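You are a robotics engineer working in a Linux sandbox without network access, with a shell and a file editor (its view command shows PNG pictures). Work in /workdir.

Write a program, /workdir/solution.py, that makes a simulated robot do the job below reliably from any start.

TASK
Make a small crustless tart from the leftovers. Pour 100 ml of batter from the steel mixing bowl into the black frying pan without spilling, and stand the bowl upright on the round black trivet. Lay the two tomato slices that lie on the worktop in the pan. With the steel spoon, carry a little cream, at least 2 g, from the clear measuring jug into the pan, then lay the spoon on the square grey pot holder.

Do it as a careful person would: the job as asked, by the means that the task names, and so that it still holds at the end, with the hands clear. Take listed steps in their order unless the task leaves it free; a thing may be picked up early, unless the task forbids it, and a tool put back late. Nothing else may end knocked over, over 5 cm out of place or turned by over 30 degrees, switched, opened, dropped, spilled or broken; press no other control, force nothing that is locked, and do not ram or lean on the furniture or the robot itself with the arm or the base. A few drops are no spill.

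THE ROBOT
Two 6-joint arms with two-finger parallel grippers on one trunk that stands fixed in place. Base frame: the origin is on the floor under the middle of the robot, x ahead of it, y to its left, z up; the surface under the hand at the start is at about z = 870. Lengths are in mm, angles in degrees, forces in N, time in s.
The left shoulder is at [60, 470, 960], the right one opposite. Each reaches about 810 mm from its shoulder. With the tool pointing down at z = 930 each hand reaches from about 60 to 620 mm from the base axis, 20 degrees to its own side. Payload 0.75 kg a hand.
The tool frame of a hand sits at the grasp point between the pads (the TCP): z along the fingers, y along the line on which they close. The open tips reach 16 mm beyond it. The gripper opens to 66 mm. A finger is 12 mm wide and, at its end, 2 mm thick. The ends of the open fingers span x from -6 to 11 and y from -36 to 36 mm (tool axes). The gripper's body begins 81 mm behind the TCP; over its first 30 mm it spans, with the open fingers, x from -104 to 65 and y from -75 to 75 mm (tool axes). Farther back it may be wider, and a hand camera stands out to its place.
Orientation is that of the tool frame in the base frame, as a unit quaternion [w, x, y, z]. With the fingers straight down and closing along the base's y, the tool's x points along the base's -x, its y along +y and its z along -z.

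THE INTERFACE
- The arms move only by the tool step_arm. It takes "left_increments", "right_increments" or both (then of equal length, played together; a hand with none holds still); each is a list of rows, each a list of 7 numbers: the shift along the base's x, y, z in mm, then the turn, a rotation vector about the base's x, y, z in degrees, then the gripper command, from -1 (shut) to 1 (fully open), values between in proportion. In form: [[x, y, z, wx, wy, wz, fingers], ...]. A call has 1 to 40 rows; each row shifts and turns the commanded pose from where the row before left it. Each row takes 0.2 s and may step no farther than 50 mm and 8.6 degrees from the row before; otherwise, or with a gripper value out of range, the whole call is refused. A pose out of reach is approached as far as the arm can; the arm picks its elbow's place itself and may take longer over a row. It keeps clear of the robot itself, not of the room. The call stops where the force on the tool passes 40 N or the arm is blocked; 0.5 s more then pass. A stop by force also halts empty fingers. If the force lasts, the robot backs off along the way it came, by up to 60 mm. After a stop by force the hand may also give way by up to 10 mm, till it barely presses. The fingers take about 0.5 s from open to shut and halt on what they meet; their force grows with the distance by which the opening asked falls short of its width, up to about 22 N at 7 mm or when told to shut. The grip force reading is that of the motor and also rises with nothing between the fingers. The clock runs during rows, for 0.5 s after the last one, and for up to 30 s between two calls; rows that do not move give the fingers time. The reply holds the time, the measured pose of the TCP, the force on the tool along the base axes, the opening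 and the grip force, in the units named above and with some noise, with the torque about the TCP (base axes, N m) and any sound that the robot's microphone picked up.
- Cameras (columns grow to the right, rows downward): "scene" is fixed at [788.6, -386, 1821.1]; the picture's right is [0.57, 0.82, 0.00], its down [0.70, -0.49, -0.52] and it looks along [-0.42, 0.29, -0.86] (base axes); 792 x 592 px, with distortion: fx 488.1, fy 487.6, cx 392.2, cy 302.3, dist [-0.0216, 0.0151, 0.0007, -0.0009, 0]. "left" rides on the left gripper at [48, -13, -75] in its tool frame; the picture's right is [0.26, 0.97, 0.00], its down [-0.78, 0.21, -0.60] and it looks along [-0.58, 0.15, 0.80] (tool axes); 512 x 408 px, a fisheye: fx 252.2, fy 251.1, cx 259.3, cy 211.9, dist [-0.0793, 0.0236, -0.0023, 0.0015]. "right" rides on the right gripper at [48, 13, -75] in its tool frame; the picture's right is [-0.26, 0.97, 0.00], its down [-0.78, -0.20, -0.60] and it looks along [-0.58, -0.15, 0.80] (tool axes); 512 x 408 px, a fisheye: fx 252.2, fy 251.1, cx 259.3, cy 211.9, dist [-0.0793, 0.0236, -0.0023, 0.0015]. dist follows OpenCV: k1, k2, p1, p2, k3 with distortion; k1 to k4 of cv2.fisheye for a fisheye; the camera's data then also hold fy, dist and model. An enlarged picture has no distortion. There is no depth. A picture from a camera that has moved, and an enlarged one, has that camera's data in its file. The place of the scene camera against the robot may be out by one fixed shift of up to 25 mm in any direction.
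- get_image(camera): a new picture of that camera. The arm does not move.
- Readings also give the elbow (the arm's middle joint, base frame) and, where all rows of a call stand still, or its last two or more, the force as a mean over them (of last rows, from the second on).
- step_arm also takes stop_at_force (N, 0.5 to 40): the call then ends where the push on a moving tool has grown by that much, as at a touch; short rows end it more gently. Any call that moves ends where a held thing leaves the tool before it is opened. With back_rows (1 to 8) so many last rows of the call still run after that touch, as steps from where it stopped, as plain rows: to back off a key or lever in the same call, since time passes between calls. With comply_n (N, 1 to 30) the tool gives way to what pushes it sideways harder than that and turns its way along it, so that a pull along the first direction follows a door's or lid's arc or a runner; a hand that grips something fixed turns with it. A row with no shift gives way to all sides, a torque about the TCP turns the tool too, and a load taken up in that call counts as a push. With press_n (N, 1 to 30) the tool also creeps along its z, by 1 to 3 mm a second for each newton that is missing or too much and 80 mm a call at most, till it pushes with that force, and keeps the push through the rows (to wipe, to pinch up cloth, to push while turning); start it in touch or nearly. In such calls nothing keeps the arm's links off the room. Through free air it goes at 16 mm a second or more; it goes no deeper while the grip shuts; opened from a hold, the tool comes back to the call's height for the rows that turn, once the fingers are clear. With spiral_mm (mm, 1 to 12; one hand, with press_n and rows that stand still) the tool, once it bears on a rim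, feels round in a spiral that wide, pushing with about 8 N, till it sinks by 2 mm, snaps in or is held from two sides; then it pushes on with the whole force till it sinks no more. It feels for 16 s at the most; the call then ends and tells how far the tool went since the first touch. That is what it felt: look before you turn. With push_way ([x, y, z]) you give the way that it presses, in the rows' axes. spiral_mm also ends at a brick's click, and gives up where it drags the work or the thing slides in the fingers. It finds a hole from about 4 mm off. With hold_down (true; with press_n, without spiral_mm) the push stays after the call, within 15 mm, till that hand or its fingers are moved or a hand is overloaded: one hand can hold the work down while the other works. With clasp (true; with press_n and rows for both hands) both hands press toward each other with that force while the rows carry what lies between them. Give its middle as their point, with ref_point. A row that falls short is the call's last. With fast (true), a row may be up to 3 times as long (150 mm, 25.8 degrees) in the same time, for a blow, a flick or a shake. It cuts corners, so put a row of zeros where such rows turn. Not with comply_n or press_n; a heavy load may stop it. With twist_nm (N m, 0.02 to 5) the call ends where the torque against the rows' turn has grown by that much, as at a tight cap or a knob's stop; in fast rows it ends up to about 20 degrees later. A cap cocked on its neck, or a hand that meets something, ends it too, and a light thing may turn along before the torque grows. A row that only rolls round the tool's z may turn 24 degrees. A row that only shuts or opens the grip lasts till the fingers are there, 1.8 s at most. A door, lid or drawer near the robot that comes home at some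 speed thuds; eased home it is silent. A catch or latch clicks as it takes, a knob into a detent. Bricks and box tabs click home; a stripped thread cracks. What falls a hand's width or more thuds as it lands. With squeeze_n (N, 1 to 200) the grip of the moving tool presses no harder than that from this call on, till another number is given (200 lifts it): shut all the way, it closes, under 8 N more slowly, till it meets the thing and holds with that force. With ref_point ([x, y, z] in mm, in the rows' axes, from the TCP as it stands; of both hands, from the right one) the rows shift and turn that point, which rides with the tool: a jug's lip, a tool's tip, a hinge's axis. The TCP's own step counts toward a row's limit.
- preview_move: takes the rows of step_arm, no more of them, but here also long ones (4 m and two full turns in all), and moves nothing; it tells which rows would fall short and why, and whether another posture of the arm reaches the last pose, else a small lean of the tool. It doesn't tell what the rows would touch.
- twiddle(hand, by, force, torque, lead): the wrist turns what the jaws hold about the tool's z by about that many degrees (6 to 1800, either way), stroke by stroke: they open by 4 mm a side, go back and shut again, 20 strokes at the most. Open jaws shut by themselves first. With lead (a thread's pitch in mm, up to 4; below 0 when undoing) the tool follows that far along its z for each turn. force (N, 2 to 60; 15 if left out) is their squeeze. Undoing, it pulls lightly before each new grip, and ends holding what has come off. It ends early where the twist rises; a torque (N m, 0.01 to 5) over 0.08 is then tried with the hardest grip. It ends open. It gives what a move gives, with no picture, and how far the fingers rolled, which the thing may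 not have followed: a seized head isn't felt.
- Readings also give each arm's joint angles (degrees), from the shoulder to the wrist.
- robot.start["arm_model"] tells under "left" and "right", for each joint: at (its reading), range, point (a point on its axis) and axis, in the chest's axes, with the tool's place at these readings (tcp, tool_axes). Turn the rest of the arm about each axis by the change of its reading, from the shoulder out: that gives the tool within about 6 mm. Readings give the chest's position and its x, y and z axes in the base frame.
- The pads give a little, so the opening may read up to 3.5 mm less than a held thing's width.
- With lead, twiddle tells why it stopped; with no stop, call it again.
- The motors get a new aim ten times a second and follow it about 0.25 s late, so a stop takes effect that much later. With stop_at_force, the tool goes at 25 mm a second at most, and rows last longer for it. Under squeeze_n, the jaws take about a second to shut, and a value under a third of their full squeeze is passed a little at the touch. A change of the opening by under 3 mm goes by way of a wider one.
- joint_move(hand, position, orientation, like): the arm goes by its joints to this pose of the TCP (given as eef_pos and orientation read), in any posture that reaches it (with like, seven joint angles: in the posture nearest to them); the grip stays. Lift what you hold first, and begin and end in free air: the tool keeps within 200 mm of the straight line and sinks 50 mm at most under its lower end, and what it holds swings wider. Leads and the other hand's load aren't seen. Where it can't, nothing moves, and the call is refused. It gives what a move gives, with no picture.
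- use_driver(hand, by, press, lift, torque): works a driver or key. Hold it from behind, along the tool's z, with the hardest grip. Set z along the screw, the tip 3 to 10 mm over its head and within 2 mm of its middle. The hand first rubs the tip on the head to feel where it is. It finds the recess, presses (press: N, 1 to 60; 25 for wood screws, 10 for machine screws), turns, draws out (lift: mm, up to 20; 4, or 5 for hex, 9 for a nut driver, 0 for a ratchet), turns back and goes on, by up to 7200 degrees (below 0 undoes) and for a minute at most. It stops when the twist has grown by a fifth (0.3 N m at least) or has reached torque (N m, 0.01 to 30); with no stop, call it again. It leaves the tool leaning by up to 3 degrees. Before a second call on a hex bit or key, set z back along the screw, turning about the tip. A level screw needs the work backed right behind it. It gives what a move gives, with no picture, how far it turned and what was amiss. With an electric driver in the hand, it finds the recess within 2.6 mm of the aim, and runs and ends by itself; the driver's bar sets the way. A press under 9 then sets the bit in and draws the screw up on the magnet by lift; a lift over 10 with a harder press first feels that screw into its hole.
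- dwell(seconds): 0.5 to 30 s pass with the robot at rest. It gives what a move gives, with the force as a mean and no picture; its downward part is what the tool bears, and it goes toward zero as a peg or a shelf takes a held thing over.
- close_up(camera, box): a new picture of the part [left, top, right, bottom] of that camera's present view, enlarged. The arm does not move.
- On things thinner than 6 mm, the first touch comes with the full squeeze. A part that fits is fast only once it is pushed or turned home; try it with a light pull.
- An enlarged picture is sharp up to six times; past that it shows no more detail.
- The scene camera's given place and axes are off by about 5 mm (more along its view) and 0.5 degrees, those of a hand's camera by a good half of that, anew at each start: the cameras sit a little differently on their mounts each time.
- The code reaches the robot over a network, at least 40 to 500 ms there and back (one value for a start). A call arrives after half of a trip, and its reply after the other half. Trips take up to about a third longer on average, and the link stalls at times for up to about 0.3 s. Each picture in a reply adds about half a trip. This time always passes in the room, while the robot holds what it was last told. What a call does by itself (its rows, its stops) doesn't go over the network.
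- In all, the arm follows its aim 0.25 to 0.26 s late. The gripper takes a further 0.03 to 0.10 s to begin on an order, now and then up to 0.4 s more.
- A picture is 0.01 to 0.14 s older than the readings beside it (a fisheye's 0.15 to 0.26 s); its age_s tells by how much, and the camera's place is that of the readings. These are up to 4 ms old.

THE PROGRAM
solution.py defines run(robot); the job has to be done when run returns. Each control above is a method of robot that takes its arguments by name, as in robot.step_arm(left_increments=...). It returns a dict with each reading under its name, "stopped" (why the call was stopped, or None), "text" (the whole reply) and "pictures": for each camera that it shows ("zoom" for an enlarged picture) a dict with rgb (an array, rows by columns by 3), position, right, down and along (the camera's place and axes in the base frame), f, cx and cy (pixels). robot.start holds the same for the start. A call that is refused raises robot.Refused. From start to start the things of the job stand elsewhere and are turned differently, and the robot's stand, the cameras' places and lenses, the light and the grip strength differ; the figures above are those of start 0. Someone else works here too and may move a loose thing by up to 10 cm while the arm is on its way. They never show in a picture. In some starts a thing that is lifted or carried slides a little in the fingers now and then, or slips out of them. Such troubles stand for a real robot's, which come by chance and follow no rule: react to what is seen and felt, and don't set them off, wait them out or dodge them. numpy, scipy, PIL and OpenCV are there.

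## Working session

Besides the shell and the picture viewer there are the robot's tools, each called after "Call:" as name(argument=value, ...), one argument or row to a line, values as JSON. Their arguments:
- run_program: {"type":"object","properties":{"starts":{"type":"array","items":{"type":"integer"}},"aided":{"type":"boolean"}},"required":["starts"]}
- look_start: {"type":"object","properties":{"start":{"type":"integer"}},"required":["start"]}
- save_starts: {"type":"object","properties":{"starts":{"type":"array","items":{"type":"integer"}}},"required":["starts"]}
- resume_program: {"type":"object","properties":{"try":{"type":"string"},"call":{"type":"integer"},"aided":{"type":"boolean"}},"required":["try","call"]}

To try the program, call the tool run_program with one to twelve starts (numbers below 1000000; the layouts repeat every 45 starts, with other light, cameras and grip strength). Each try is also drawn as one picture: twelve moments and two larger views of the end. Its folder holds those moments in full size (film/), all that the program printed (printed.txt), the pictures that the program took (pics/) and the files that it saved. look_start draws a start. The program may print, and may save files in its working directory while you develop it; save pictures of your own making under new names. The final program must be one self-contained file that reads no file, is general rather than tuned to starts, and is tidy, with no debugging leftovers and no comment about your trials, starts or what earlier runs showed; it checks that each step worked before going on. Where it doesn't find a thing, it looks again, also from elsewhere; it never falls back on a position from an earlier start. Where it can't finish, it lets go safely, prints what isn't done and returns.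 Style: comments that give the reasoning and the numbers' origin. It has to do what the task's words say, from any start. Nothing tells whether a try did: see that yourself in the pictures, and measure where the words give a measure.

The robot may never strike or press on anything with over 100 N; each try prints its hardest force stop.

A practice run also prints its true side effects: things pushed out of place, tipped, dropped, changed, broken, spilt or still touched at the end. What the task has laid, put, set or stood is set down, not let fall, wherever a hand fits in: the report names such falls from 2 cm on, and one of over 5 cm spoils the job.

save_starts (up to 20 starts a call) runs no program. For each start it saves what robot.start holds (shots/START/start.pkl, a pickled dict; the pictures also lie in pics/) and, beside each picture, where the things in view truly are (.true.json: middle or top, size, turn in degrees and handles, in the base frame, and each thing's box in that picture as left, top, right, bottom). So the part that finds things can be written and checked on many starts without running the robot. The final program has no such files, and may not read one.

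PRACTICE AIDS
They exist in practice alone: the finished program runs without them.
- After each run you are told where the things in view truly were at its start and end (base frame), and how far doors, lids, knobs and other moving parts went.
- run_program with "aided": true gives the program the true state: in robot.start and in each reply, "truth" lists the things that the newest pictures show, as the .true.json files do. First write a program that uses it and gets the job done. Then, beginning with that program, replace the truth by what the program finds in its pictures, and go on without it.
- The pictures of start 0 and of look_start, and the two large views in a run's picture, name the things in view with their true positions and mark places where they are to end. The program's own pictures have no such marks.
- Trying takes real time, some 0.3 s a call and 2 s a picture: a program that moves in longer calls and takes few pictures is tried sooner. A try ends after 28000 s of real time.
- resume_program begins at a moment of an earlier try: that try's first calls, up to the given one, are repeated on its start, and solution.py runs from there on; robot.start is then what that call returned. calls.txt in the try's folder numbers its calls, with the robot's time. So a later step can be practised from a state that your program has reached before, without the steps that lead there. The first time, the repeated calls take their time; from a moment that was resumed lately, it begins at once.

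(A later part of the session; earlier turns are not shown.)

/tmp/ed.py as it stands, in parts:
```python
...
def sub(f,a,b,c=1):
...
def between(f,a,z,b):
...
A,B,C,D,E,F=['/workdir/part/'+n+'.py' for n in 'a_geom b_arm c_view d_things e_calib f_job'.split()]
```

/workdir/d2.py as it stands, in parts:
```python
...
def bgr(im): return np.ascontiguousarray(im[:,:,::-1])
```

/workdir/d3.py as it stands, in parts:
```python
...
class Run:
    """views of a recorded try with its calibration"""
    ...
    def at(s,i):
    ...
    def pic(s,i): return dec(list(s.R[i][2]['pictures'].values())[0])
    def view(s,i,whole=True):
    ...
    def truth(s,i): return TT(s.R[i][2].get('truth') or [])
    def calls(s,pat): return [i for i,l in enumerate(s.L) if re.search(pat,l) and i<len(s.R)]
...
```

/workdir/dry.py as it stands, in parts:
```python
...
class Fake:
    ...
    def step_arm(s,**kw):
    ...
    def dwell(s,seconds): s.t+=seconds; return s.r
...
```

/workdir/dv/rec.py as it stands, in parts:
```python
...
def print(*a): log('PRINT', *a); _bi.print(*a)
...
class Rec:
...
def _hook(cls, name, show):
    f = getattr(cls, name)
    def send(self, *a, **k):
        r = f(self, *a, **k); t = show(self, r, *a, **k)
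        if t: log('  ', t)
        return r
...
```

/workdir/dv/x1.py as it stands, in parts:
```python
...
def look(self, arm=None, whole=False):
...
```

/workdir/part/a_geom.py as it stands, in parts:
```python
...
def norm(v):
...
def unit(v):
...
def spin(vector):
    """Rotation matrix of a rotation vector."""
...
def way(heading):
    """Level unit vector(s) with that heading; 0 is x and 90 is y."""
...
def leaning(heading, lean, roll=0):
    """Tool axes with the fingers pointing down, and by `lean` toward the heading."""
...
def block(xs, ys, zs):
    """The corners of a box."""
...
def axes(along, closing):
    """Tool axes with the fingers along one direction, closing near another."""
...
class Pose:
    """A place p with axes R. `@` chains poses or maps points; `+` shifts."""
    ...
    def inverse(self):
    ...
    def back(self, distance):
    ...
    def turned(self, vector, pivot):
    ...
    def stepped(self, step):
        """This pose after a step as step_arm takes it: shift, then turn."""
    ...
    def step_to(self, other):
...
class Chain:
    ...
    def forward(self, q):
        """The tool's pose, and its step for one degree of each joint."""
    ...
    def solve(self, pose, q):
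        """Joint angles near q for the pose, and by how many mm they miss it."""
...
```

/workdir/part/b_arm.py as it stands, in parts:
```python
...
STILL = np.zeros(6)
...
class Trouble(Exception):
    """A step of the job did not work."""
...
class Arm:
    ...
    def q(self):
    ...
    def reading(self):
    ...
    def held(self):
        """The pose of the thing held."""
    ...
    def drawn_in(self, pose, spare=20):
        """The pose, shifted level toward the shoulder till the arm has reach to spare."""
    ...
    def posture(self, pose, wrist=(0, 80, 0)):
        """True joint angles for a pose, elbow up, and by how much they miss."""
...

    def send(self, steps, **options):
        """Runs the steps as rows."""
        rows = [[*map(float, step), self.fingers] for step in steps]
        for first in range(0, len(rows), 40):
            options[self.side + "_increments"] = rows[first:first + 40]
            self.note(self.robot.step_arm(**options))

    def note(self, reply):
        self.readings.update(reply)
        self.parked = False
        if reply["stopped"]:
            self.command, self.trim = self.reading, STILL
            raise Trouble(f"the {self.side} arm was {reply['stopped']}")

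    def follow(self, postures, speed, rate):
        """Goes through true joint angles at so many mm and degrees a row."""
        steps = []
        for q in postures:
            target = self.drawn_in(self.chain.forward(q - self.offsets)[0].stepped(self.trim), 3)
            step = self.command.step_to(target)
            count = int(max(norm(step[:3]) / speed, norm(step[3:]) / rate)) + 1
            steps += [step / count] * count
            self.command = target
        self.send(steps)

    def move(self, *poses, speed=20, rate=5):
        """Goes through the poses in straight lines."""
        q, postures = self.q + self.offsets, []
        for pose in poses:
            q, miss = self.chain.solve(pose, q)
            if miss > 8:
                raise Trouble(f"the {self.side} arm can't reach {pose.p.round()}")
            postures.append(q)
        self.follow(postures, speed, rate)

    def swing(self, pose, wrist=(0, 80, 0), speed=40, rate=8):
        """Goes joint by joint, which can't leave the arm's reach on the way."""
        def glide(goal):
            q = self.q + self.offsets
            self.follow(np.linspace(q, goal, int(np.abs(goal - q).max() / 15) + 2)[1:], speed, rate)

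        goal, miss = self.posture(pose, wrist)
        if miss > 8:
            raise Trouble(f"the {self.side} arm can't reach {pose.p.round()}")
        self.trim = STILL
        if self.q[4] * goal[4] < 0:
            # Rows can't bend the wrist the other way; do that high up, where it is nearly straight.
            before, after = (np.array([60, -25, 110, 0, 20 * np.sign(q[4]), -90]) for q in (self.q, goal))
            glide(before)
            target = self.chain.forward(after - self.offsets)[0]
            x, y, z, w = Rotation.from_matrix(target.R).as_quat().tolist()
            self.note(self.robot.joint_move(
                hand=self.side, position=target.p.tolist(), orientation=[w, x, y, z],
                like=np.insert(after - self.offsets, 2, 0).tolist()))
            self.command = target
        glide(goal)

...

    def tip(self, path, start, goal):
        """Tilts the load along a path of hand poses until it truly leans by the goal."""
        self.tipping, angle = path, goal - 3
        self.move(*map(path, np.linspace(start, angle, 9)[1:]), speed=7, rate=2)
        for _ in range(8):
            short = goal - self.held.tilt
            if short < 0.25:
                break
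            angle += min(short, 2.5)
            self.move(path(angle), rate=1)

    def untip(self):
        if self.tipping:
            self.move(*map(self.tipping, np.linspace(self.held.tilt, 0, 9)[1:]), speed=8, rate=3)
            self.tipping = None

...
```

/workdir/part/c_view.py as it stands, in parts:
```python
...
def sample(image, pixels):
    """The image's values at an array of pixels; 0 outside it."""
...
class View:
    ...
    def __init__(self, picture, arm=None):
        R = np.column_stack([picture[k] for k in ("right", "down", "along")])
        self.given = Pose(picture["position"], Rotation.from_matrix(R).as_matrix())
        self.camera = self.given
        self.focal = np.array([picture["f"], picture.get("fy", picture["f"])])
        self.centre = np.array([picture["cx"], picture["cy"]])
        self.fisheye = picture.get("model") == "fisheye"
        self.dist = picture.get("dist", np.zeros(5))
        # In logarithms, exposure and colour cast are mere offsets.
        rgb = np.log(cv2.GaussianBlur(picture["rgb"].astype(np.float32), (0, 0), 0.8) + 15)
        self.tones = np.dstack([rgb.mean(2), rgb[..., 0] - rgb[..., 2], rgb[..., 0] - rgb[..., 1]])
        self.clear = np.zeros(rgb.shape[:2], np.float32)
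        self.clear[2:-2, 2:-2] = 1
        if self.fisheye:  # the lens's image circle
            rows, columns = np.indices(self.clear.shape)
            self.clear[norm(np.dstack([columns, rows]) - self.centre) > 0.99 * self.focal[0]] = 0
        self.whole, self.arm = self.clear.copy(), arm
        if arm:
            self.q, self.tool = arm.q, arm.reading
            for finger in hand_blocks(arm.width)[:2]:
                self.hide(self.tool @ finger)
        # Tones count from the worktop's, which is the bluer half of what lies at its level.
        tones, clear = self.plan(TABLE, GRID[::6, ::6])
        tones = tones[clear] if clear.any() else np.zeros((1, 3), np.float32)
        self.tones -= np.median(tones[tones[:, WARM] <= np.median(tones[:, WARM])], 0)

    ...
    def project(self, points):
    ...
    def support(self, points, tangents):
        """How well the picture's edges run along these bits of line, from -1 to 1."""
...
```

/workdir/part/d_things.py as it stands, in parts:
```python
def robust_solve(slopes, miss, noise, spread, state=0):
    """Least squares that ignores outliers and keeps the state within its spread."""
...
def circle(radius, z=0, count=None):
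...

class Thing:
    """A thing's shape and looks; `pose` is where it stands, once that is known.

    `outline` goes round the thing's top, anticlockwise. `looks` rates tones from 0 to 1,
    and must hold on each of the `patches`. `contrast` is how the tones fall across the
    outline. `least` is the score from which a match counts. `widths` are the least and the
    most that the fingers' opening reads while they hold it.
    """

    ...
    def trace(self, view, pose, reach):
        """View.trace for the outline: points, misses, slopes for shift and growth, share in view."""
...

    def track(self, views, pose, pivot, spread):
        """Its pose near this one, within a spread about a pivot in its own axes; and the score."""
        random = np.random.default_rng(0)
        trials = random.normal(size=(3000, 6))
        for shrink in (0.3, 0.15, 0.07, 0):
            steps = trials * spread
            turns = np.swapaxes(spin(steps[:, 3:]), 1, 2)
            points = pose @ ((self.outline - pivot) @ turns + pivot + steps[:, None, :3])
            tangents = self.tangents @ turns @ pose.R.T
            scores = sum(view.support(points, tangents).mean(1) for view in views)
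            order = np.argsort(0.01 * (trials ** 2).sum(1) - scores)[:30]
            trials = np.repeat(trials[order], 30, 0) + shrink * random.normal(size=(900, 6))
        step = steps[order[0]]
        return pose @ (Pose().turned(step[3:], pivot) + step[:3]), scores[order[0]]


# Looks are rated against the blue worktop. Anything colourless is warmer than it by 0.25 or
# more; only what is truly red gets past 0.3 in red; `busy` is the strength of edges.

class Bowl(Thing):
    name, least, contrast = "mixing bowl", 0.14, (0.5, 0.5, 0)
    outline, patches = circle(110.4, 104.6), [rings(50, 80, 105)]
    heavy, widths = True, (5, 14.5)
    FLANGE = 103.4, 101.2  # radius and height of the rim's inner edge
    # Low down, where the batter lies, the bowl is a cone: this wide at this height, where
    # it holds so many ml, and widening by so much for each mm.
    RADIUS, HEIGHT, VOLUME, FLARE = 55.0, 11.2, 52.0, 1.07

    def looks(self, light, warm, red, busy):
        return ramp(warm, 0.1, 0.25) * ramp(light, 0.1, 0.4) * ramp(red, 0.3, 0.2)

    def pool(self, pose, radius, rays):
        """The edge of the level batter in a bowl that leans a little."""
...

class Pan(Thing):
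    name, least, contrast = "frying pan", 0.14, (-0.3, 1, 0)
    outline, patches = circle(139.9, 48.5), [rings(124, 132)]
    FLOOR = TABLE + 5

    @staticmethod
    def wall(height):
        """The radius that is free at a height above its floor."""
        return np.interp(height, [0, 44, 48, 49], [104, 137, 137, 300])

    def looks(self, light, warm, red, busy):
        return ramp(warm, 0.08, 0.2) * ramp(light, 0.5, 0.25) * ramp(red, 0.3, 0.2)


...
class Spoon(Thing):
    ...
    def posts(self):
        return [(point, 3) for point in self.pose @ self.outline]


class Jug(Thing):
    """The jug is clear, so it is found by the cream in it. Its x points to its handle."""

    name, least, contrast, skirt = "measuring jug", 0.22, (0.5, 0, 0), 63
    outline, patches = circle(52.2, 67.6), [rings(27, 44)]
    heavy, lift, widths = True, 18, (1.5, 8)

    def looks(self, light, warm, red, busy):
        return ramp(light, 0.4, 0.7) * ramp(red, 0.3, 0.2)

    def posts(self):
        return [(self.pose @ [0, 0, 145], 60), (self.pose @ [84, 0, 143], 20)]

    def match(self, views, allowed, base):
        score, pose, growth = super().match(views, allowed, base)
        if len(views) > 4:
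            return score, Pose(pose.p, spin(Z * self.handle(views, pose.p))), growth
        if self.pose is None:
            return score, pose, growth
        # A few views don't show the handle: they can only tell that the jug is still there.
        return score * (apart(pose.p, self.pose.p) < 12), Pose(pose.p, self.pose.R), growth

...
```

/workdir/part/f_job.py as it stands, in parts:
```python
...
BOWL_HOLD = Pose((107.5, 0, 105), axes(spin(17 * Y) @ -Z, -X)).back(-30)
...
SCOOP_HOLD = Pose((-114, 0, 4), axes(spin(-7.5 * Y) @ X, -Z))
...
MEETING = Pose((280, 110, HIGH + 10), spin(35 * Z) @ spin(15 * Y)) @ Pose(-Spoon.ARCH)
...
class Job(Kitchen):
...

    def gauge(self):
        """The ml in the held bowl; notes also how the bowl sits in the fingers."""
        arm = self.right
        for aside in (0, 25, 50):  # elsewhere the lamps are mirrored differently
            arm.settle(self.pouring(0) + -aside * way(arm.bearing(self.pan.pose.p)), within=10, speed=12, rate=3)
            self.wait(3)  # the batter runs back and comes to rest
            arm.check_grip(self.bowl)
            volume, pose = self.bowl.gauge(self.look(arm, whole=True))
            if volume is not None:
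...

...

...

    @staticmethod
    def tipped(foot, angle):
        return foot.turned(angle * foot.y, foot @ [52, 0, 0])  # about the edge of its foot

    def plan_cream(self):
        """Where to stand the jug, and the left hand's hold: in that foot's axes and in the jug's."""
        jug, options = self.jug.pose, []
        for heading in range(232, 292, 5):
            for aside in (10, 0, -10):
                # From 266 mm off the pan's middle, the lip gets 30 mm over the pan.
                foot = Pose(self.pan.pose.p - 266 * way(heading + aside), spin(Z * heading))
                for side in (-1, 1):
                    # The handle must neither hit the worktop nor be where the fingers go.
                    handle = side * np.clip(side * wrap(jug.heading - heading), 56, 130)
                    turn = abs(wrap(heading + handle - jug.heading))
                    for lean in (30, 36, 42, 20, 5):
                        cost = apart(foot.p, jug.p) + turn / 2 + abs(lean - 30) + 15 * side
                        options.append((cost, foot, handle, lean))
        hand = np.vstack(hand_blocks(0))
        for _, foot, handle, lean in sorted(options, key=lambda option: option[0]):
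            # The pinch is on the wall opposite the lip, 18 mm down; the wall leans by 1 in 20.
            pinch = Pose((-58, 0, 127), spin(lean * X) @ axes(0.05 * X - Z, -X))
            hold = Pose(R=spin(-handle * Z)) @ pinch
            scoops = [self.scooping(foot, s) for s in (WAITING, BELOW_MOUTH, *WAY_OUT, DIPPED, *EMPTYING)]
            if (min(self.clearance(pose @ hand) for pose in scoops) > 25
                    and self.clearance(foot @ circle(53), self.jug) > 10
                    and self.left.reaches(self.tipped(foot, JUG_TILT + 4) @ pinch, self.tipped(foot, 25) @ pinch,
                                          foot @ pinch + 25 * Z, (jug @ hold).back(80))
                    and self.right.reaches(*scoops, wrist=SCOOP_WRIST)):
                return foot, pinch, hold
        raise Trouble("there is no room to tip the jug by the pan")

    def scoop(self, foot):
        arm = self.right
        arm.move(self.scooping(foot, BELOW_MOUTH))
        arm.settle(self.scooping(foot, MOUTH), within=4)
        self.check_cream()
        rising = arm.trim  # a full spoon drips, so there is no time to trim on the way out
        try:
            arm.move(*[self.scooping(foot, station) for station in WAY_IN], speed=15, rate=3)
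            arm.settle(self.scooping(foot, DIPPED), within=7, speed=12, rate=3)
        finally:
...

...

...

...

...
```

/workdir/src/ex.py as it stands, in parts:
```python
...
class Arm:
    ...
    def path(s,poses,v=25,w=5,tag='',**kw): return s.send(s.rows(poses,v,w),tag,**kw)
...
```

View /workdir/v/a.png

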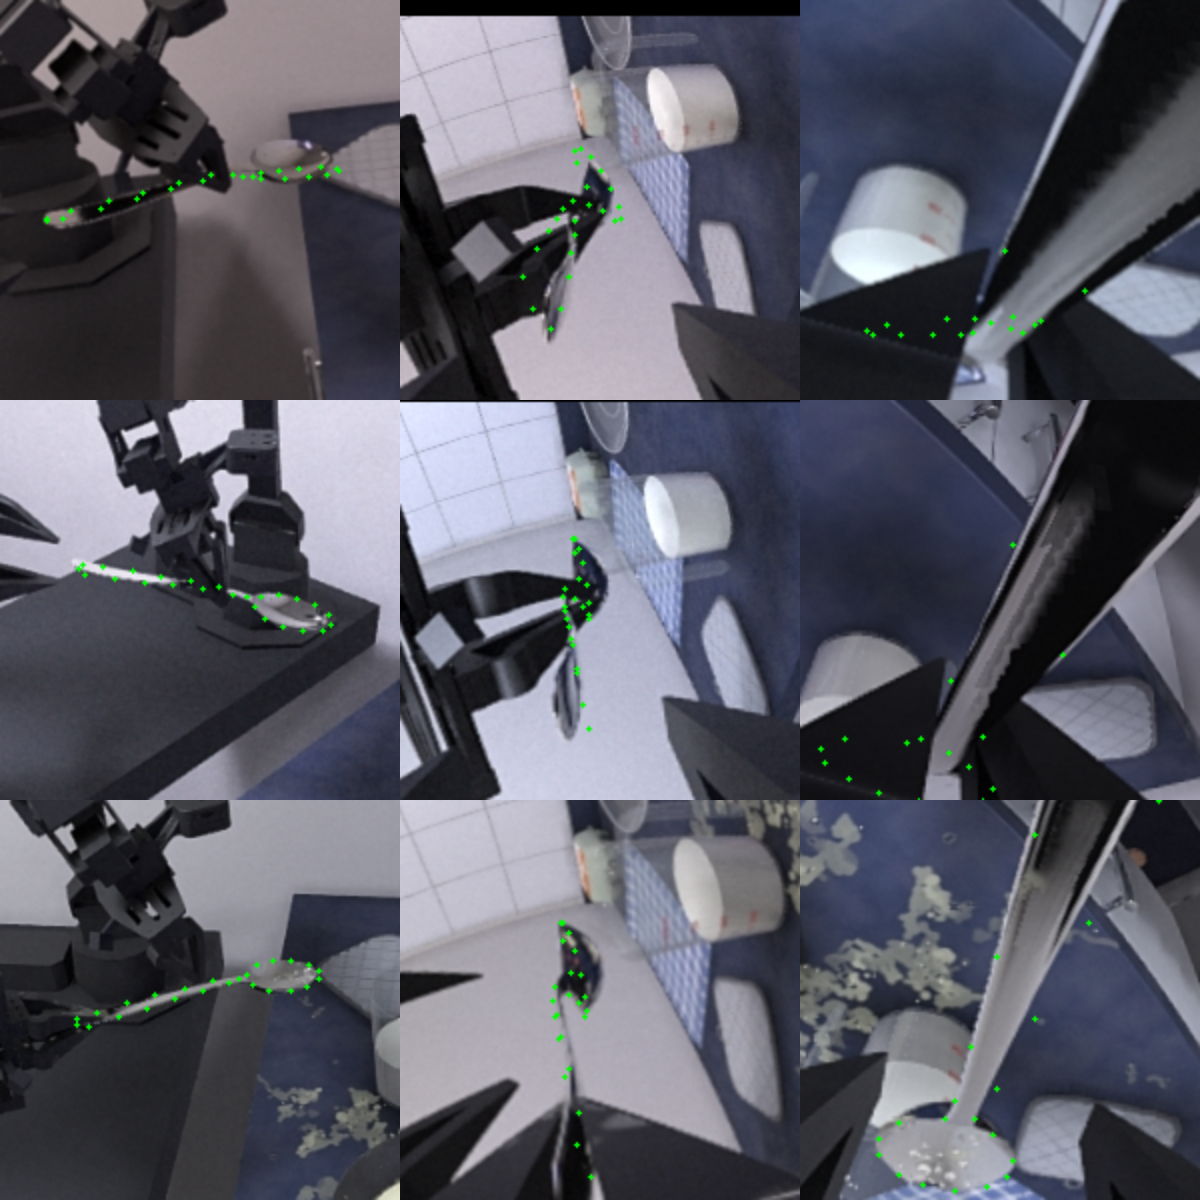

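```bash
cd /workdir; cat ed.py build.py dry.py; grep -A30 '^#688 ' runs/044_start150/log.txt | cut -c1-170 | sed 's/lay_spoon\///'; grep -B8 -A1 "left arm can't reach" runs/044_start110/log.txt | cut -c1-170 | head -12
```

```text
import re
def sub(f,a,b,c=1):
    s=open(f).read(); assert s.count(a)>=1,(f,a); assert c==0 or s.count(a)==c,(f,a,s.count(a)); open(f,'w').write(s.replace(a,b))
def between(f,a,z,b):
    s=open(f).read(); i=s.index(a); j=s.index(z,i) if z else len(s); open(f,'w').write(s[:i]+b+s[j:])
A,B,C,D,E,F=['/workdir/part/'+n+'.py' for n in 'a_geom b_arm c_view d_things e_calib f_job'.split()]
import sys,glob
files=[a for a in sys.argv[1:] if a.startswith('part/')] or sorted(glob.glob('part/*.py'))
files+=[a for a in sys.argv[1:] if not a.startswith('part/')]
open('solution.py','w').write(''.join(open(f).read() for f in files))
# kinematic dry run with true places
from d2 import *
from multiprocessing import Pool
import io,contextlib,traceback
class Fake:
    class Refused(Exception): pass
    def __init__(s,n):
        s.start={k:v for k,v in start(n).items() if k!='pictures'}; s.r=dict(s.start); s.r['stopped']=None; s.A={k:Arm(None,s.r,k) for k in('left','right')}; s.t=0; s.n=0; s.worst={}
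    def put(s,k,q):
        p=s.A[k].chain.forward(q)[0]; s.r[k+'_joint angles']=np.insert(q,2,0); s.r[k+'_eef_pos']=p.p; s.r[k+'_orientation']=np.roll(Rotation.from_matrix(p.R).as_quat(),1)
        j=s.job; a=getattr(j,k); o=j.left if k=='right' else j.right
        den=lambda B:np.vstack([np.linspace(b[:,None],b[None],3).reshape(-1,3) for b in B])
        P=p@den(hand_blocks(a.width)[2:]); who='/'.join(f.name for f in traceback.extract_stack() if f.filename.endswith('f_job.py') and f.name not in('do','attempt','succeeds','<lambda>'))
        def w(key,v,lim):
            if v<{'take_spoon:body':10,'take_spoon:load':-12,'pass_spoon:arms':15,'pass_spoon:spoon':35,'carry_cream:arms':30,'lay_slice:body':8}.get((who+':'+key).split('/')[-1],lim): s.worst[who+':'+key]=min(s.worst.get(who+':'+key,1e9),round(v))
        w('body',j.clearance(P),15); w('q5',abs(q[4]),12); w('wall',650-np.vstack([P,p.back(200).p+40*Y])[:,1].max(),10)
        F=p@np.vstack(hand_blocks(a.width)[:2])
        if a.load and a.load is not j.jug: w('load',j.clearance(a.held@np.vstack([a.load.outline]+([circle(50),circle(75,30)] if a.load is j.bowl else [])),j.pan if a.load is not j.bowl else j.trivet) if 'scoop' not in who else 99,8)
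        oP=np.vstack([o.pose@np.vstack(hand_blocks(o.width)),o.pose.back(200).p]); w('arms',norm(np.vstack([P,F])[:,None]-oP).min(),45)
        if o.load is j.spoon and a.load is None and s.swing: w('spoon',norm(np.vstack([P,F])[:,None]-o.held@o.load.outline).min(),45)
    def step_arm(s,**kw):
        s.n+=1; s.swing=any(f.name=='swing' for f in traceback.extract_stack())
        for k,a in s.A.items():
            for row in kw.get(k+'_increments',[]):
                assert norm(np.array(row[:3]))<=50 and norm(np.array(row[3:6]))<=8.6
                q,m=a.chain.solve(a.reading.stepped(np.array(row[:6])),a.q); s.t+=.2
                if m>2 or abs(q-a.q).max()>30: print('JUMP',k,round(m),a.q,q,[f.name for f in traceback.extract_stack()][-7:-3])
                s.put(k,q); w=(row[6]+1)*33; s.r[k+'_gripper_width']=w if w>0 else (40 if kw.get('squeeze_n',99)<10 or s.r[k+'_gripper_width']==40 else 6)
        s.t+=.8; return s.r
    def joint_move(s,hand,like,**kw): s.put(hand,np.delete(like,2)); return s.r
    def dwell(s,seconds): s.t+=seconds; return s.r
def dry(a):
    n,seed=a; f=Fake(n); j=f.job=Job(f); T=truth(n); out=io.StringIO(); N=dict(bowl=j.bowl,pan=j.pan,trivet=j.trivet,jug=j.jug,big=j.slices[0],small=j.slices[1],holder=j.holder,spoon=j.spoon); note=''
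    for k,t in N.items(): t.pose=Pose(np.r_[T[k][:2],870],spin(Z*T[k][2]*(k in('jug','holder','spoon'))))
    j.slices[0].grow(1.3); j.slices[1].grow(-2.3)
    if n%2: j.slices.reverse()
    if seed:
        g=np.random.default_rng(seed*100+n); k=list(N)[(n+seed)%8]; t=N[k]; p0=t.pose
        for _ in range(200):
            d=g.uniform(40,100)*way(g.uniform(0,360)); t.pose=p0+d; P=t.pose@t.outline
            if j.clearance(P*[1,1,0],t)>3 and t.pose.p[0]>250+t.radius*.5 and P[:,1].max()<640: break
        else: t.pose=p0
        note=f'{k}{d[:2].round()}'
    j.survey=lambda:[a.park() for a in j.arms]+[f.worst.clear()]; j.locate=lambda *a:None; j.look=lambda *a,**k:None; j.spot=lambda *a:True; j.check_spoon=lambda *a:None; j.check_cream=lambda *a:True
    V=iter([152,80,53]); j.bowl.gauge=lambda v:(next(V),j.right.held); j.bowl.find=lambda *a:True
    j.laid=[]; j.count_slices=lambda v:len(j.laid); sl=[]
    for arm in j.arms:
        def rel(o,arm=arm):
            if arm.load: arm.load.pose=arm.held
            if arm.load in j.slices: j.laid.append(__import__('copy').copy(arm.load)); d=arm.held.p-j.pan.pose.p; sl.append(f'{arm.side[0]}{180-arm.pose.tilt:.0f}@{heading_of(d)%360:.0f}/{norm(d[:2]):.0f}/{heading_of(arm.pose.z)-arm.bearing(arm.held.p):.0f}')
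            Arm.release(arm,o)
        arm.release=rel; arm.touch_down=lambda p,arm=arm:arm.move(p+13*Z,p)
    pc=j.plan_cream; pl=[]
    def plan():
        r=pc(); pl.append(f"hd{r[0].heading+180:.0f} mv{apart(r[0].p,j.jug.pose.p):.0f} lean{180-r[1].tilt:.0f} turn{spin_of((r[0]@r[1]).R@(j.jug.pose@r[2]).R.T)[2]:.0f}"); return r
    j.plan_cream=plan
    with contextlib.redirect_stdout(out):
        try: j.do()
        except Exception: print(traceback.format_exc()[-400:])
    o=out.getvalue().replace('Poured 99 ml of batter.\n','').replace('The tart is made.\n','')
    return n,note,round(f.t),sl+pl[-1:],f.worst,' '.join(dict.fromkeys(o.split('\n')))[:330]
if __name__=='__main__':
    seed=int(sys.argv[1]); S=eval(sys.argv[2]) if len(sys.argv)>2 else range(45)
    with Pool() as p:
        for r in p.map(dry,[(n,seed) for n in S]):
            if seed==0 or r[4] or r[5]: print(*r)
#688 t locate/look/look ['scene']
HELD spoon err[ 1.3 -3.7 -6.4] yaw 35/35.0 tilt 15/12
FIND holder v1 0.51 [444.8 443.7] g0.0 err[-5.2 -9.3 0. ] yaw 44/-48.0 tilt 0/0
#689 t1014.0 travel/swing l21 [ 429. 442.1 1076.8] lag 0,2,3 F 12,-2,6 w4.5
#690 t1016.2 travel/settle l8 [425.4 443.9 977.4] lag 4,0,-6 F 2,1,7 w4.5
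#691 t1017.1 travel/settle l1 [429.8 444.6 970.3] lag 3,0,-6 F 1,1,6 w4.5
#692 t locate/look/look ['scene']
HELD spoon err[ 3.8 -0. -4.8] yaw -1/-2.0 tilt 0/4
#693 t1018.6 locate/look/look/wait [0.5]
#694 t locate/look/look ['left']
FIND holder v2 0.32 [446. 442.2] g-0.0 err[ -4. -10.8 0. ] yaw 43/-48.0 tilt 0/0
#695 t1021.6 touch_down/settle l10 [429.9 442.8 913.5] lag 4,0,-6 F 2,0,7 w4.5
#696 t1022.5 touch_down/shift l1 [430.7 442.9 909.4] lag 3,0,-6 F 2,-1,5 w4.5
#697 t1023.4 touch_down/shift l1 [430.2 442.9 905.3] lag 3,0,-6 F 2,0,6 w4.5
#698 t1024.4 touch_down/shift l1 [430.3 443.2 901. ] lag 3,-1,-5 F 2,-2,5 w4.5
#699 t1025.5 touch_down/shift l1 [430.8 442.3 899.5] lag 2,0,-8 F -1,-2,7 w4.5
#700 t1026.6 touch_down/shift l1 [432.2 442. 899.4] lag 1,0,-11 F -2,0,7 w4.5
#701 t1027.6 touch_down/relax l2 [427.8 443.3 899.6] lag 6,0,3 F 1,2,0 w4.5
#702 t1028.7 release/grip l1 [427.5 443.5 899.8] lag 6,-1,3 F 2,4,-5 w10.5
#703 t1029.8 release/grip l1 [427.7 442.2 900. ] lag 6,1,3 F 3,-2,-2 w30.4
#704 t1032.1 shift l8 [ 427.9 442.9 1003.9] lag 5,0,9 F 0,2,-10 w30.4
#705 t1033.2 look/look/wait [0.5]
MOVED spoon [408.0, 445.0, 966.0] [405.0, 443.0, 887.0] -2.0 4
#706 t look/look ['left']
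#707 t1035.0 park/rise l4 [ 425.9 441.2 1070.4] lag 3,2,9 F 2,-2,-9 w30.4
#708 t1038.7 park/swing l15 [ 60.8 217.8 1116.9] lag -1,2,3 F 0,-1,-8 w30.4
#709 t look/look ['scene']
PRINT The tart is made.
#581 t carry_cream/pass_spoon/check_spoon/look/look ['right']
#582 t967.2 carry_cream/pass_spoon/check_spoon/look/look/wait [0.5]
#583 t carry_cream/pass_spoon/check_spoon/look/look ['left']
#584 t969.5 carry_cream/pass_spoon/settle r7 [ 171.3 35.8 1112.5] lag 1,2,9 F 0,-13,-2 w43.3
#585 t972.0 carry_cream/pass_spoon/take/grip r1 [ 171.4 37.3 1113.4] lag 0,1,8 F 2,-13,-1 w22.4
#586 t973.0 carry_cream/pass_spoon/take/grip r1 [ 171.8 37.3 1108.3] lag 0,1,13 F 1,-10,0 w2.4
#587 t974.5 carry_cream/pass_spoon/release/grip l1 [ 280.2 110.9 1093.6] lag 0,-1,-4 F -3,6,-6 w11.4
#588 t976.0 carry_cream/pass_spoon/release/grip l1 [ 279.9 110.8 1093.6] lag 0,-1,-4 F -3,6,-5 w42.5
PRINT Trouble: the left arm can't reach [ 248. 89. 1175.].
#589 t976.9 <genexpr>/recover/release/grip l1 [ 279.9 110.8 1093.7] lag 0,-1,-4 F -3,6,-5 w42.5
```

```bash
cd /workdir; export OMP_NUM_THREADS=1; cp -r part old/part_044; cat > t31.py <<'E'
from d3 import *
r=Run('044_start138'); J=r.J; L,R=J.left,J.right
print(L.chain.low,L.chain.high)
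for i in (247,253,262,330,353): r.at(i); print(i,R.q,L.q)
r.at(330); a=R.pose; b=MEETING@SCOOP_HOLD; q=R.q
for f in np.linspace(0,1,22)[::2]: q,m=R.chain.solve(a.stepped(f*a.step_to(b)),q); print(q[3:],end='')
print()
for hd in (35,0,60):
  for lean in (40,50):
    M=(MEETING@SCOOP_HOLD).turned((hd-35)*Z,(MEETING@SCOOP_HOLD).p)@SCOOP_HOLD.inverse()
    print(hd,lean,[ (L.posture((M@Pose(Spoon.ARCH,leaning(0,lean))).back(d))[0][[2,4]],round(L.posture((M@Pose(Spoon.ARCH,leaning(0,lean))).back(d))[1])) for d in (0,45,60,90)])
ims=[]
for s in (110,125,126,136,150):
    r=Run(f'044_start{s}'); i=len(r.R)-1; T=r.truth(i); print(s,[(T[k]['centre'],T[k]['yaw'],T[k]['tilt']) for k in ('spoon','holder') if k in T])
    i=r.calls("lay_spoon/look/look.*left")[-1]; ims.append(bgr(r.pic(i)['rgb'])[:340,100:400])
cv2.imwrite('v/a.png',np.hstack(ims))
E
python t31.py; grep -B12 -m1 'spoon does not stay' runs/044_start149/log.txt | grep FIND; grep 'FIND spoon' runs/044_start149/log.txt | head -8
```

```text
[-173. -102.   18. -173. -103. -173.] [173.  68. 176. 173. 124. 173.]
247 [ 105.2    7.4  104.1   91.3  -72.2 -157.4] [ 68.6  14.4  68.5 -22.2 103.  103.1]
253 [  98.    11.7   99.6   88.8  -65.5 -157.3] [ 68.6  14.4  68.4 -22.2 103.1 103.1]
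262 [  4.9  17.1  95.6 -86.8 -78.7 -19.2] [ 73.4  25.6  34.2 -26.5 124.9  96.4]
330 [  4.5  18.8  94.3 -89.1 -78.6 -18.7] [ 45.2  42.3  45.5 -49.5  85.6  24.4]
353 [  96.7    9.9  102.7   88.5  -63.  -156.9] [ 88.  -26.1 104.3   4.1  92.7   2.8]
[-90.8 -76.4 -20.8][-86.  -68.  -24.5][-79.6 -58.7 -28.1][-71.1 -48.3 -32.6][-58.5 -37.  -40.4][-36.  -26.3 -57.8][  4.1 -21.3 -92.9][  42.9  -26.6 -126.8][  64.   -36.7 -143.6][  76.   -47.2 -152.1][  84.   -56.9 -157.6]
35 40 [(array([ 67.2, 102.8]), 0), (array([ 54.2, 112.5]), 0), (array([ 48.7, 116.2]), 0), (array([ 33.4, 124. ]), 6)]
35 50 [(array([ 68.3, 104.3]), 0), (array([ 55.8, 113.4]), 0), (array([ 50.6, 116.8]), 0), (array([ 36.7, 124. ]), 3)]
0 40 [(array([57. , 91.5]), 0), (array([ 46.7, 100.5]), 0), (array([ 42.2, 104. ]), 0), (array([ 29. , 112.6]), 0)]
0 50 [(array([64.8, 85.4]), 0), (array([57.9, 93. ]), 0), (array([55. , 95.8]), 0), (array([ 48.1, 101.6]), 0)]
60 40 [(array([ 72.8, 111.3]), 0), (array([ 58.2, 121.3]), 0), (array([ 52.1, 124. ]), 5), (array([ 32.7, 124. ]), 60)]
60 50 [(array([ 70.3, 117. ]), 0), (array([ 54.4, 124. ]), 15), (array([ 46.9, 124. ]), 36), (array([ 18., 124.]), 108)]
110 [([440.0, 459.0, 887.0], 65.0, 4), ([459.0, 499.0, 876.0], 18.0, 0)]
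125 [([333.0, 486.0, 886.0], 49.0, 3), ([351.0, 507.0, 876.0], 93.0, 0)]
126 [([423.0, 475.0, 887.0], -1.0, 8), ([466.0, 487.0, 876.0], -47.0, 0)]
136 [([330.0, 456.0, 885.0], -8.0, 17), ([386.0, 462.0, 876.0], -56.0, 0)]
150 [([405.0, 443.0, 887.0], -2.0, 4), ([451.0, 452.0, 876.0], -48.0, 0)]
FIND spoon v7 0.10 [237.1 295.3] g-0.0 err[-107.9 93.3 0. ] yaw -87/0.0 tilt 0/3
FIND spoon v13 0.20 [341.3 203.2] g0.0 err[-3.7 1.2 0. ] yaw 1/0.0 tilt 0/0
FIND spoon v1 0.10 [236.8 269.7] g-0.0 err[-108.2 67.7 0. ] yaw -88/0.0 tilt 0/3
FIND spoon v2 0.03 NO [327.9 216.9] g0.0 err[-17.1 14.9 0. ] yaw 2/0.0 tilt 0/3
FIND spoon v7 0.10 [237.8 287.2] g0.0 err[-107.2 85.2 0. ] yaw -87/0.0 tilt 0/3
FIND spoon v2 0.04 NO [223.3 291.8] g-0.0 err[-121.7 89.8 0. ] yaw -88/0.0 tilt 0/3
FIND spoon v7 0.12 [237.1 298.2] g-0.0 err[-107.9 96.2 0. ] yaw -88/0.0 tilt 0/3
FIND spoon v2 0.03 NO [225.6 294.4] g-0.0 err[-119.4 92.4 0. ] yaw -91/0.0 tilt 0/3
FIND spoon v7 0.12 [236.9 297.7] g-0.0 err[-108.1 95.7 0. ] yaw -88/0.0 tilt 0/3
```

View /workdir/v/a.png

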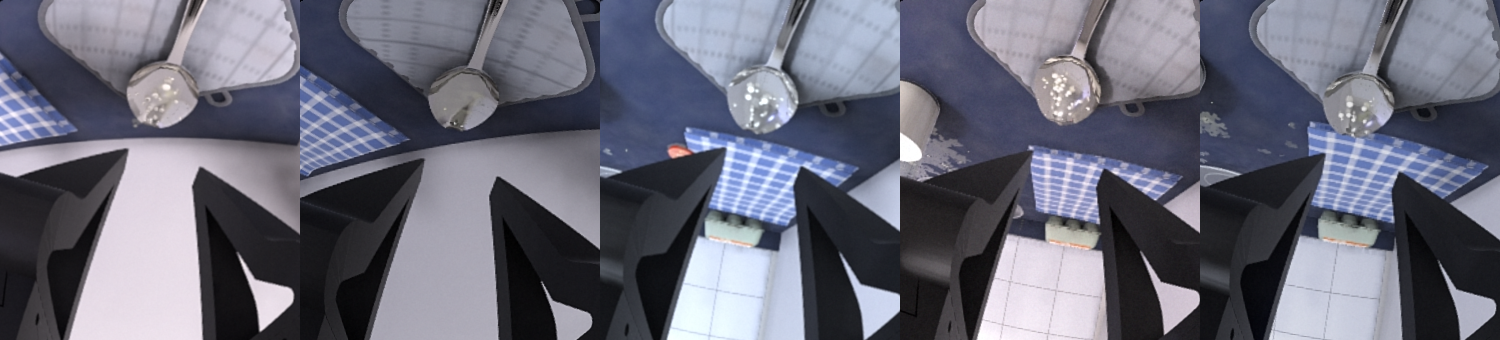

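```bash
cd /workdir; export OMP_NUM_THREADS=1; cat > e1.py <<'E'
from ed import *
# ---- arms
between(B,'    def send(self','    def move(self','''    def send(self, steps, **options):
        """Runs the steps as rows."""
        for first in range(0, len(steps), 40):
            lag, rows = self.reading.step_to(self.command), []
            for step in steps[first:first + 40]:
                rows.append([*map(float, step), self.fingers])
                self.command = self.command.stepped(step)
            try:
                self.note(self.robot.step_arm(**{self.side + "_increments": rows}, **options))
            except self.robot.Refused:  # it may have been broken off on the way
                self.note(self.robot.dwell(seconds=0.5))
                self.command = self.reading.stepped(lag)
                raise

    def note(self, reply):
        self.readings.update(reply)
        self.parked = False
        if reply["stopped"]:
            self.command, self.trim = self.reading, STILL
            raise Trouble(f"the {self.side} arm was {reply['stopped']}")

    def follow(self, postures, speed, rate):
        """Goes through true joint angles at so many mm and degrees a row."""
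        steps, command = [], self.command
        for q in postures:
            target = self.drawn_in(self.chain.forward(q - self.offsets)[0].stepped(self.trim), 3)
            step, command = command.step_to(target), target
            count = int(max(norm(step[:3]) / speed, norm(step[3:]) / rate)) + 1
            steps += [step / count] * count
        self.send(steps)

''')
sub(B,'''    def swing(self''','''    def ease(self, pose):
        """Goes in a straight line at 15 mm a row, but slower where a joint would whip round."""
        start, q = self.pose, self.q + self.offsets
        step, shares, rows = start.step_to(pose), np.linspace(0, 1, 21), [0]
        for share in shares[1:]:
            before, q = q, self.chain.solve(start.stepped(share * step), q)[0]
            rows.append(rows[-1] + max(norm(step[:3]) * shares[1] / 15, np.abs(q - before).max() / 6))
        shares = np.interp(np.arange(1, rows[-1] + 1.1), rows, shares)
        self.move(*[start.stepped(share * step) for share in shares])

    def swing(self''')
between(B,'    def tip(self','    def untip','''    def tip(self, path, start, goal, watch=None):
        """Tilts the load along a path of hand poses until it truly leans by the goal."""
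        self.tipping, angle = path, goal - 3
        self.move(*map(path, np.linspace(start, angle, 9)[1:]), speed=7, rate=2)
        for _ in range(8):
            if watch:
                watch()
            short = goal - self.held.tilt
            if short < 0.25:
                break
            angle += min(short, 2.5)
            self.move(path(angle), rate=1)

''')
# ---- things
between(D,'    def track(self','\n# Looks are','')
between(D,'    def gauge(self','class Pan','''    @staticmethod
    def slipped(arm, slip):
        """The held bowl's pose after a slip in tool axes; the fingers bear on the rim, 30 mm back."""
        tool = arm.pose
        return arm.held.turned(tool.R @ slip[3:6], tool.back(30).p) + tool.R @ slip[:3]

    def gauge(self, view):
        """The ml of batter and the bowl's pose, from the camera of the hand that holds it.

        The pool's radius tells the volume, and the rim tells how far away the pool is.
        """
        tool, pose, rays = view.arm.pose, view.arm.held, circle(1, count=80)

        def edges(state):
            now = slipped(pose, tool, state)
            return np.array([self.pool(now, state[6], rays), *(now @ self.RIM)])

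        # The steel mirrors the pool, so search for the pool before following any edge.
        trials = np.mgrid[-30:31:2, -30:31:2, 45:76].reshape(3, -1).T
        pools = pose @ (16 * Z) + (trials * [1, 1, 0])[:, None] + trials[:, 2, None, None] * rays
        pool = pools[view.support(pools[:, ::3], np.cross(Z, rays[::3])).mean(1).argmax()]
        pool = pool.mean(0) + (pool - pool.mean(0)) @ spin(Z * pose.heading).T
        outward = unit(np.array([rays, *self.RIM]) * [1, 1, 0]) @ pose.R.T
        seen, seen_miss, seen_gain = view.trace(pool, outward[0], None, 4)
        # The bowl can swing about the fingers and slide along them, but hardly across.
        spread = np.array([1, 2, 8, 4, 6, 6, 1e3])

        def fit(across, slide, swing):
            state = np.array([0, across, slide, 0, swing, 0, self.RADIUS])
            for reach in (0, 0, 12, 10, 8, 5, 3, 3):
                lines = edges(state)
                moves = np.stack([edges(state + 0.1 * e) - lines for e in np.eye(7)], -1) / 0.1
                if reach:
                    traces = [view.trace(line, out, None, min(reach, most))
                              for line, out, most in zip(lines, outward, (4, 12, 12))]
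                else:  # first lay the pool where it was found
                    traces = [(seen, seen_miss + (seen_gain * (pool - lines[0])[seen]).sum(1), seen_gain)]
                slopes = [np.einsum("ni,nij->nj", gain, move[found])
                          for (found, _, gain), move in zip(traces, moves)]
                misses = [miss for _, miss, _ in traces]
                state += robust_solve(np.vstack(slopes), np.concatenate(misses),
                                      reach / 4 or 10, spread, state * (reach > 0))
            return min((np.abs(miss) < 1.2).sum() for miss in misses), state

        starts = block((0, 3.5, -3.5), (0, 8, -8), (0, 7, -7))
        count, state = max((fit(*start) for start in starts), key=lambda result: result[0])
        if count < 27:  # a third of each edge
            return None, pose
        cone = np.pi * (state[6] ** 3 - self.RADIUS ** 3) / (3 * self.FLARE)
        return self.VOLUME + cone / 1000, slipped(pose, tool, state)

    def follow_rim(self, view, pose):
        """The held bowl's pose from its rim alone; the given one if the rim isn't seen near it."""
        tool, rim = view.arm.pose, self.RIM.reshape(-1, 3)
        outward, spread = unit(rim * [1, 1, 0]) @ pose.R.T, np.array([0.2, 1, 0.2, 10, 10, 10])

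        def fit(twist):
            state = np.r_[STILL[:5], twist]
            for reach in (10, 8, 5, 3, 3):
                line = slipped(pose, tool, state) @ rim
                moves = np.stack([slipped(pose, tool, state + 0.1 * e) @ rim - line for e in np.eye(6)], -1)
                found, miss, gain = view.trace(line, outward, None, reach)
                slopes = np.einsum("ni,nij->nj", gain, moves[found] / 0.1)
                state += robust_solve(slopes, miss, reach / 4, spread, state)
            return (np.abs(miss) < 1.2).sum() / len(rim), state

        share, state = max(map(fit, (0, 4, -4)), key=lambda result: result[0])
        self.share = share
        return slipped(pose, tool, state) if share > 0.5 else pose


''')
between(D,'    @staticmethod\n    def slipped','    def gauge','')
sub(D,'class Bowl(Thing)','class Bowl(Thing)')
sub(D,'''    FLANGE = 103.4, 101.2  # radius and height of the rim's inner edge
''','''    # What the holding hand's camera sees of the rim's outer and inner edge.
    RIM = np.array([110.4 * way(np.r_[-42:28:60j, 105:150:20j]) + 104.6 * Z,
                    103.4 * way(np.r_[-25:28:80j]) + 101.2 * Z])
''')
sub(D,'class Thing:','''def slipped(pose, tool, slip):
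    """A pose after a slip, in tool axes, about where the fingers bear on the bowl's rim."""
    return pose.turned(tool.R @ slip[3:6], tool.back(30).p) + tool.R @ slip[:3]


class Thing:''')
sub(D,'''        return [(point, 3) for point in self.pose @ self.outline]
''','''        return [(point, 3) for point in self.pose @ self.outline]

    def track(self, views, pose, pivot, spread):
        """Its pose near this one, within a spread about a pivot in its own axes; and the score."""
        random = np.random.default_rng(0)
        trials = random.normal(size=(4000, 6))
        for shrink in (0.3, 0.15, 0.07, 0):
            steps = trials * spread
            turns = np.swapaxes(spin(steps[:, 3:]), 1, 2)
            points = pose @ ((self.outline - pivot) @ turns + pivot + steps[:, None, :3])
            tangents = self.tangents @ turns @ pose.R.T
            scores = sum(view.support(points, tangents).mean(1) for view in views)
            order = np.argsort(0.01 * (trials ** 2).sum(1) - scores)[:30]
            trials = np.repeat(trials[order], 30, 0) + shrink * random.normal(size=(900, 6))
        shift, turn = steps[order[0]].reshape(2, 3)
        # The roll hardly shows in so thin a thing, and is left out.
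        return pose @ (Pose().turned(turn * [0, 1, 1], pivot) + shift), scores[order[0]] / len(views)

    def whiteness(self, view, pose):
        """How bright the brightest 11 mm of its hollow are; a glint or a droplet is smaller."""
        hollow = np.moveaxis(np.mgrid[72:125, -22:23, 4:5], 0, -1)[:, :, 0]
        light = cv2.erode(sample(view.light, view.project(pose @ hollow)), np.ones((11, 11)))
        return light[norm((hollow - [98, 0, 4]) / [17, 11, 1]) < 1].max()
''')
sub(C,'''        self.tones = np.dstack([rgb.mean(2), rgb''','''        self.light = rgb.mean(2)
        self.tones = np.dstack([self.light, rgb''')
E
python e1.py; cat > t32.py <<'E'
from d3 import *
G=pickle.load(open('g.pkl','rb')); E=[];E2=[];S=[]
for d,g in G.items():
    r=Run(d[5:]); J=r.J; a=J.right; a.hold=BOWL_HOLD; o=[]; bias=None
    for i,vol,p,R in g:
        v=r.view(i)
        if bias: B=J.bowl.follow_rim(v,a.held@bias.inverse()); S.append(J.bowl.share)
        V,P=J.bowl.gauge(v); h=P.inverse()@a.pose
        if V is None: o.append('None'); continue
        if bias: E.append(h.step_to((B@bias).inverse()@a.pose)[3]); E2.append(h.step_to(B.inverse()@a.pose)[3])
        a.hold=h; bias=J.bowl.follow_rim(v,P).inverse()@P
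        o.append(f'{vol:.0f}>{V:.0f} {Pose(p,R).step_to(h)[3]:+.1f}')
    print(d[5:],*o,sep='  ')
print(np.mean(E),np.std(E),np.mean(E2),np.std(E2),min(S))
E
python t32.py & cat > t33.py <<'E'
from d3 import *
SH=Pose((-114, 0, 4), axes(spin(-3.5 * Y) @ X, -Z))
for s in (110,124,125,126,136,138,139,150):
    r=Run(f'044_start{s}'); J=r.J; sp=J.spoon; o=''
    for i in r.calls('check_spoon/look.*scene')[:3]:
        V=[r.view(k) for k in (i,i+2,i+4)]
        if 'carry_cream/pass' in r.L[i]: a=J.left; a.hold=Pose(Spoon.ARCH,leaning(0,40)); S=np.array([6,2,2,15,2,1.5])
        else: a=J.right; a.hold=SH; S=np.array([5,3,2,2,1.5,20])
        T=r.truth(i)['spoon']
        if a.width<1 or a.width>10: continue
        p,sc=sp.track(V,a.held,a.hold.p,S); st=Pose().step_to(a.held.inverse()@p)
        o+=f' |{a.side[0]} {sc:.2f} {st[4:]} end{a.held.inverse()@(p@SH.p)-SH.p} y{p.heading-T["yaw"]:.0f}'
        if 'carry_cream/check' in r.L[i]:
            a.hold=p.inverse()@a.pose; W=[]
            for k in r.calls('scoop/scoop/check_cream/_zoom')[:4]:
                v=r.view(k); W.append(sp.whiteness(v,a.held))
            o+=f' W{np.round(np.array(W)*100-W[0]*100)}'
    for i in r.calls("lay_spoon/look/look.*left")[-1:]:
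        r.at(i-3); a=J.left; P=a.pose@Pose(Spoon.ARCH,leaning(0,40)).inverse(); V=[r.view(i,False),r.view(len(r.R)-1,False)]; S=np.array([8,8,2,10,2,5])
        p,sc=sp.track(V,P,sp.ARCH,S); o+=f' LAID {sc:.2f} {p@[0,0,11]-r.truth(len(r.R)-1)["spoon"]["centre"]} absent {sp.track(V,P.turned(50*Z,P@[35,0,0]),sp.ARCH,S)[1]:.2f} {sp.track(V,P.turned(-90*Z,P@[35,0,0]),sp.ARCH,S)[1]:.2f}'
    print(s,o)
E
python t33.py; wait
```

```text
110  |l 0.29 [-2.1  1.7] end[ 9.5 -4.  -3.9] y-1 |r 0.31 [-0.9 -2.4] end[ 4.1  0.2 -2. ] y1 W[ 0. 39.  8. 39.] |r 0.39 [-1.5 -6.3] end[ 5.7 -1.2 -2. ] y0 LAID 0.53 [ 1.5 -0.4  3. ] absent 0.09 0.13
124  |l 0.34 [2.5 1.7] end[ 3.8 -1.3  4.6] y1 |r 0.32 [-0.8 -1.3] end[7.2 1.3 0.2] y2 W[  0. 125.]
125  |l 0.29 [-1.   1.6] end[ 9.  -2.2 -2.4] y-0 |r 0.42 [-1.3  0.8] end[ 6.1  1.  -1.9] y-1 LAID 0.56 [0.7 0.8 2.9] absent 0.11 0.18
126  |l 0.17 [3.2 0.5] end[-5.7 -0.   6.7] y-2 |r 0.32 [-1.6 -0.8] end[ 0.1 -2.4 -2.9] y0 W[ 0. 63. 18. 64.] |r 0.29 [-1.  -2.2] end[ 6.6  1.4 -1.4] y-2 W[ 0. 63. 20. 64.] LAID 0.50 [-0.1 -4.9  3.3] absent 0.18 0.09
136  |l 0.32 [4.7 0.5] end[5.8 0.7 9.8] y-3 |r 0.20 [-0.7  5.3] end[4.9 3.9 1.5] y-0 W[  0. 101.  63. 101.] |r 0.42 [-1.2  3.6] end[ 5.3 -0.4  1.2] y0 LAID 0.42 [ 3.5 -7.5  5. ] absent 0.21 0.16
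138  |l 0.33 [-1.8 -0.6] end[ 1.3  1.4 -5. ] y-1 |r 0.36 [0.1 0.3] end[-1.5 -2.7 -1.8] y1 W[ 0. 55. 24. 56.] |r 0.45 [  0.8 -35.4] end[ 4.5  1.9 -1.7] y-1
139  |l 0.29 [-0.3  1.4] end[ 8.1 -2.2 -0.9] y-0 |r 0.23 [-2.9 34.1] end[-7.6  5.   1.2] y-69 |r 0.22 [-3.8 38.1] end[-8.5  1.3  0.5] y-65
150  |l 0.20 [-2.9  0.3] end[ 4.3 -3.6 -4.6] y4 |r 0.32 [-2.1 -2.1] end[ 4.2  1.4 -3.4] y-2 W[ 0. 44. 15. 63.] |r 0.45 [-0.8  0.4] end[ 9.9 -0.1 -1.4] y0 LAID 0.48 [ 7.1 -1.6  1. ] absent 0.14 0.10
043_start101  152>153 +0.1  74>74 +0.0  53>53 +0.1
043_start104  154>155 -0.5  106>106 -0.3  37>36 -0.4
043_start107  152>153 -0.2  73>73 -0.3  57>56 -0.3
043_start110  153>154 -0.9  112>111 -0.5  39>39 -0.4
043_start113  155>155 +0.2  81>82 +0.2  53>54 +0.1
043_start118  154>154 +0.1  153>153 +0.1  153>153 +0.2
043_start125  154>154 -0.6  94>94 -0.4  44>44 -0.4
043_start129  152>155 -1.1  151>153 -0.9  69>69 -0.5
043_start133  155>155 -0.7  105>106 -1.0  42>43 -0.4
043_start136  153>154 -0.8  96>97 -0.4  56>56 -0.6
043_start139  154>155 +0.2  74>75 +0.1  52>53 -0.1
044_start110  153>154 -0.7  101>101 -0.6  62>62 -0.3
044_start113  156>156 +0.3  81>82 +0.2  60>60 +0.0
044_start122  156>156 +0.2  86>86 +0.1  60>61 +0.2
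044_start124  154>155 +0.3  98>99 +0.3  57>58 +0.4
044_start125  152>153 -0.2  100>99 -0.3  56>56 -0.3
044_start126  152>160 -1.2  74>74 -0.1  52>52 -0.1
044_start130  156>157 +0.1  89>89 -0.1  70>105 +1.6
044_start136  153>153 -0.7  89>89 -0.5  64>64 -0.6
044_start138  156>155 +0.2  71>71 -0.1  54>54 -0.3
044_start139  153>154 +0.1  79>79 -0.0  54>54 +0.0
044_start149  152>151 -0.4  94>93 -0.4  58>58 -0.3
044_start150  154>155 +0.0  85>85 -0.1  58>58 -0.2
-0.04614764960203914 0.5526912039927039 -0.34376933798575304 0.576489333973811 0.55625
```

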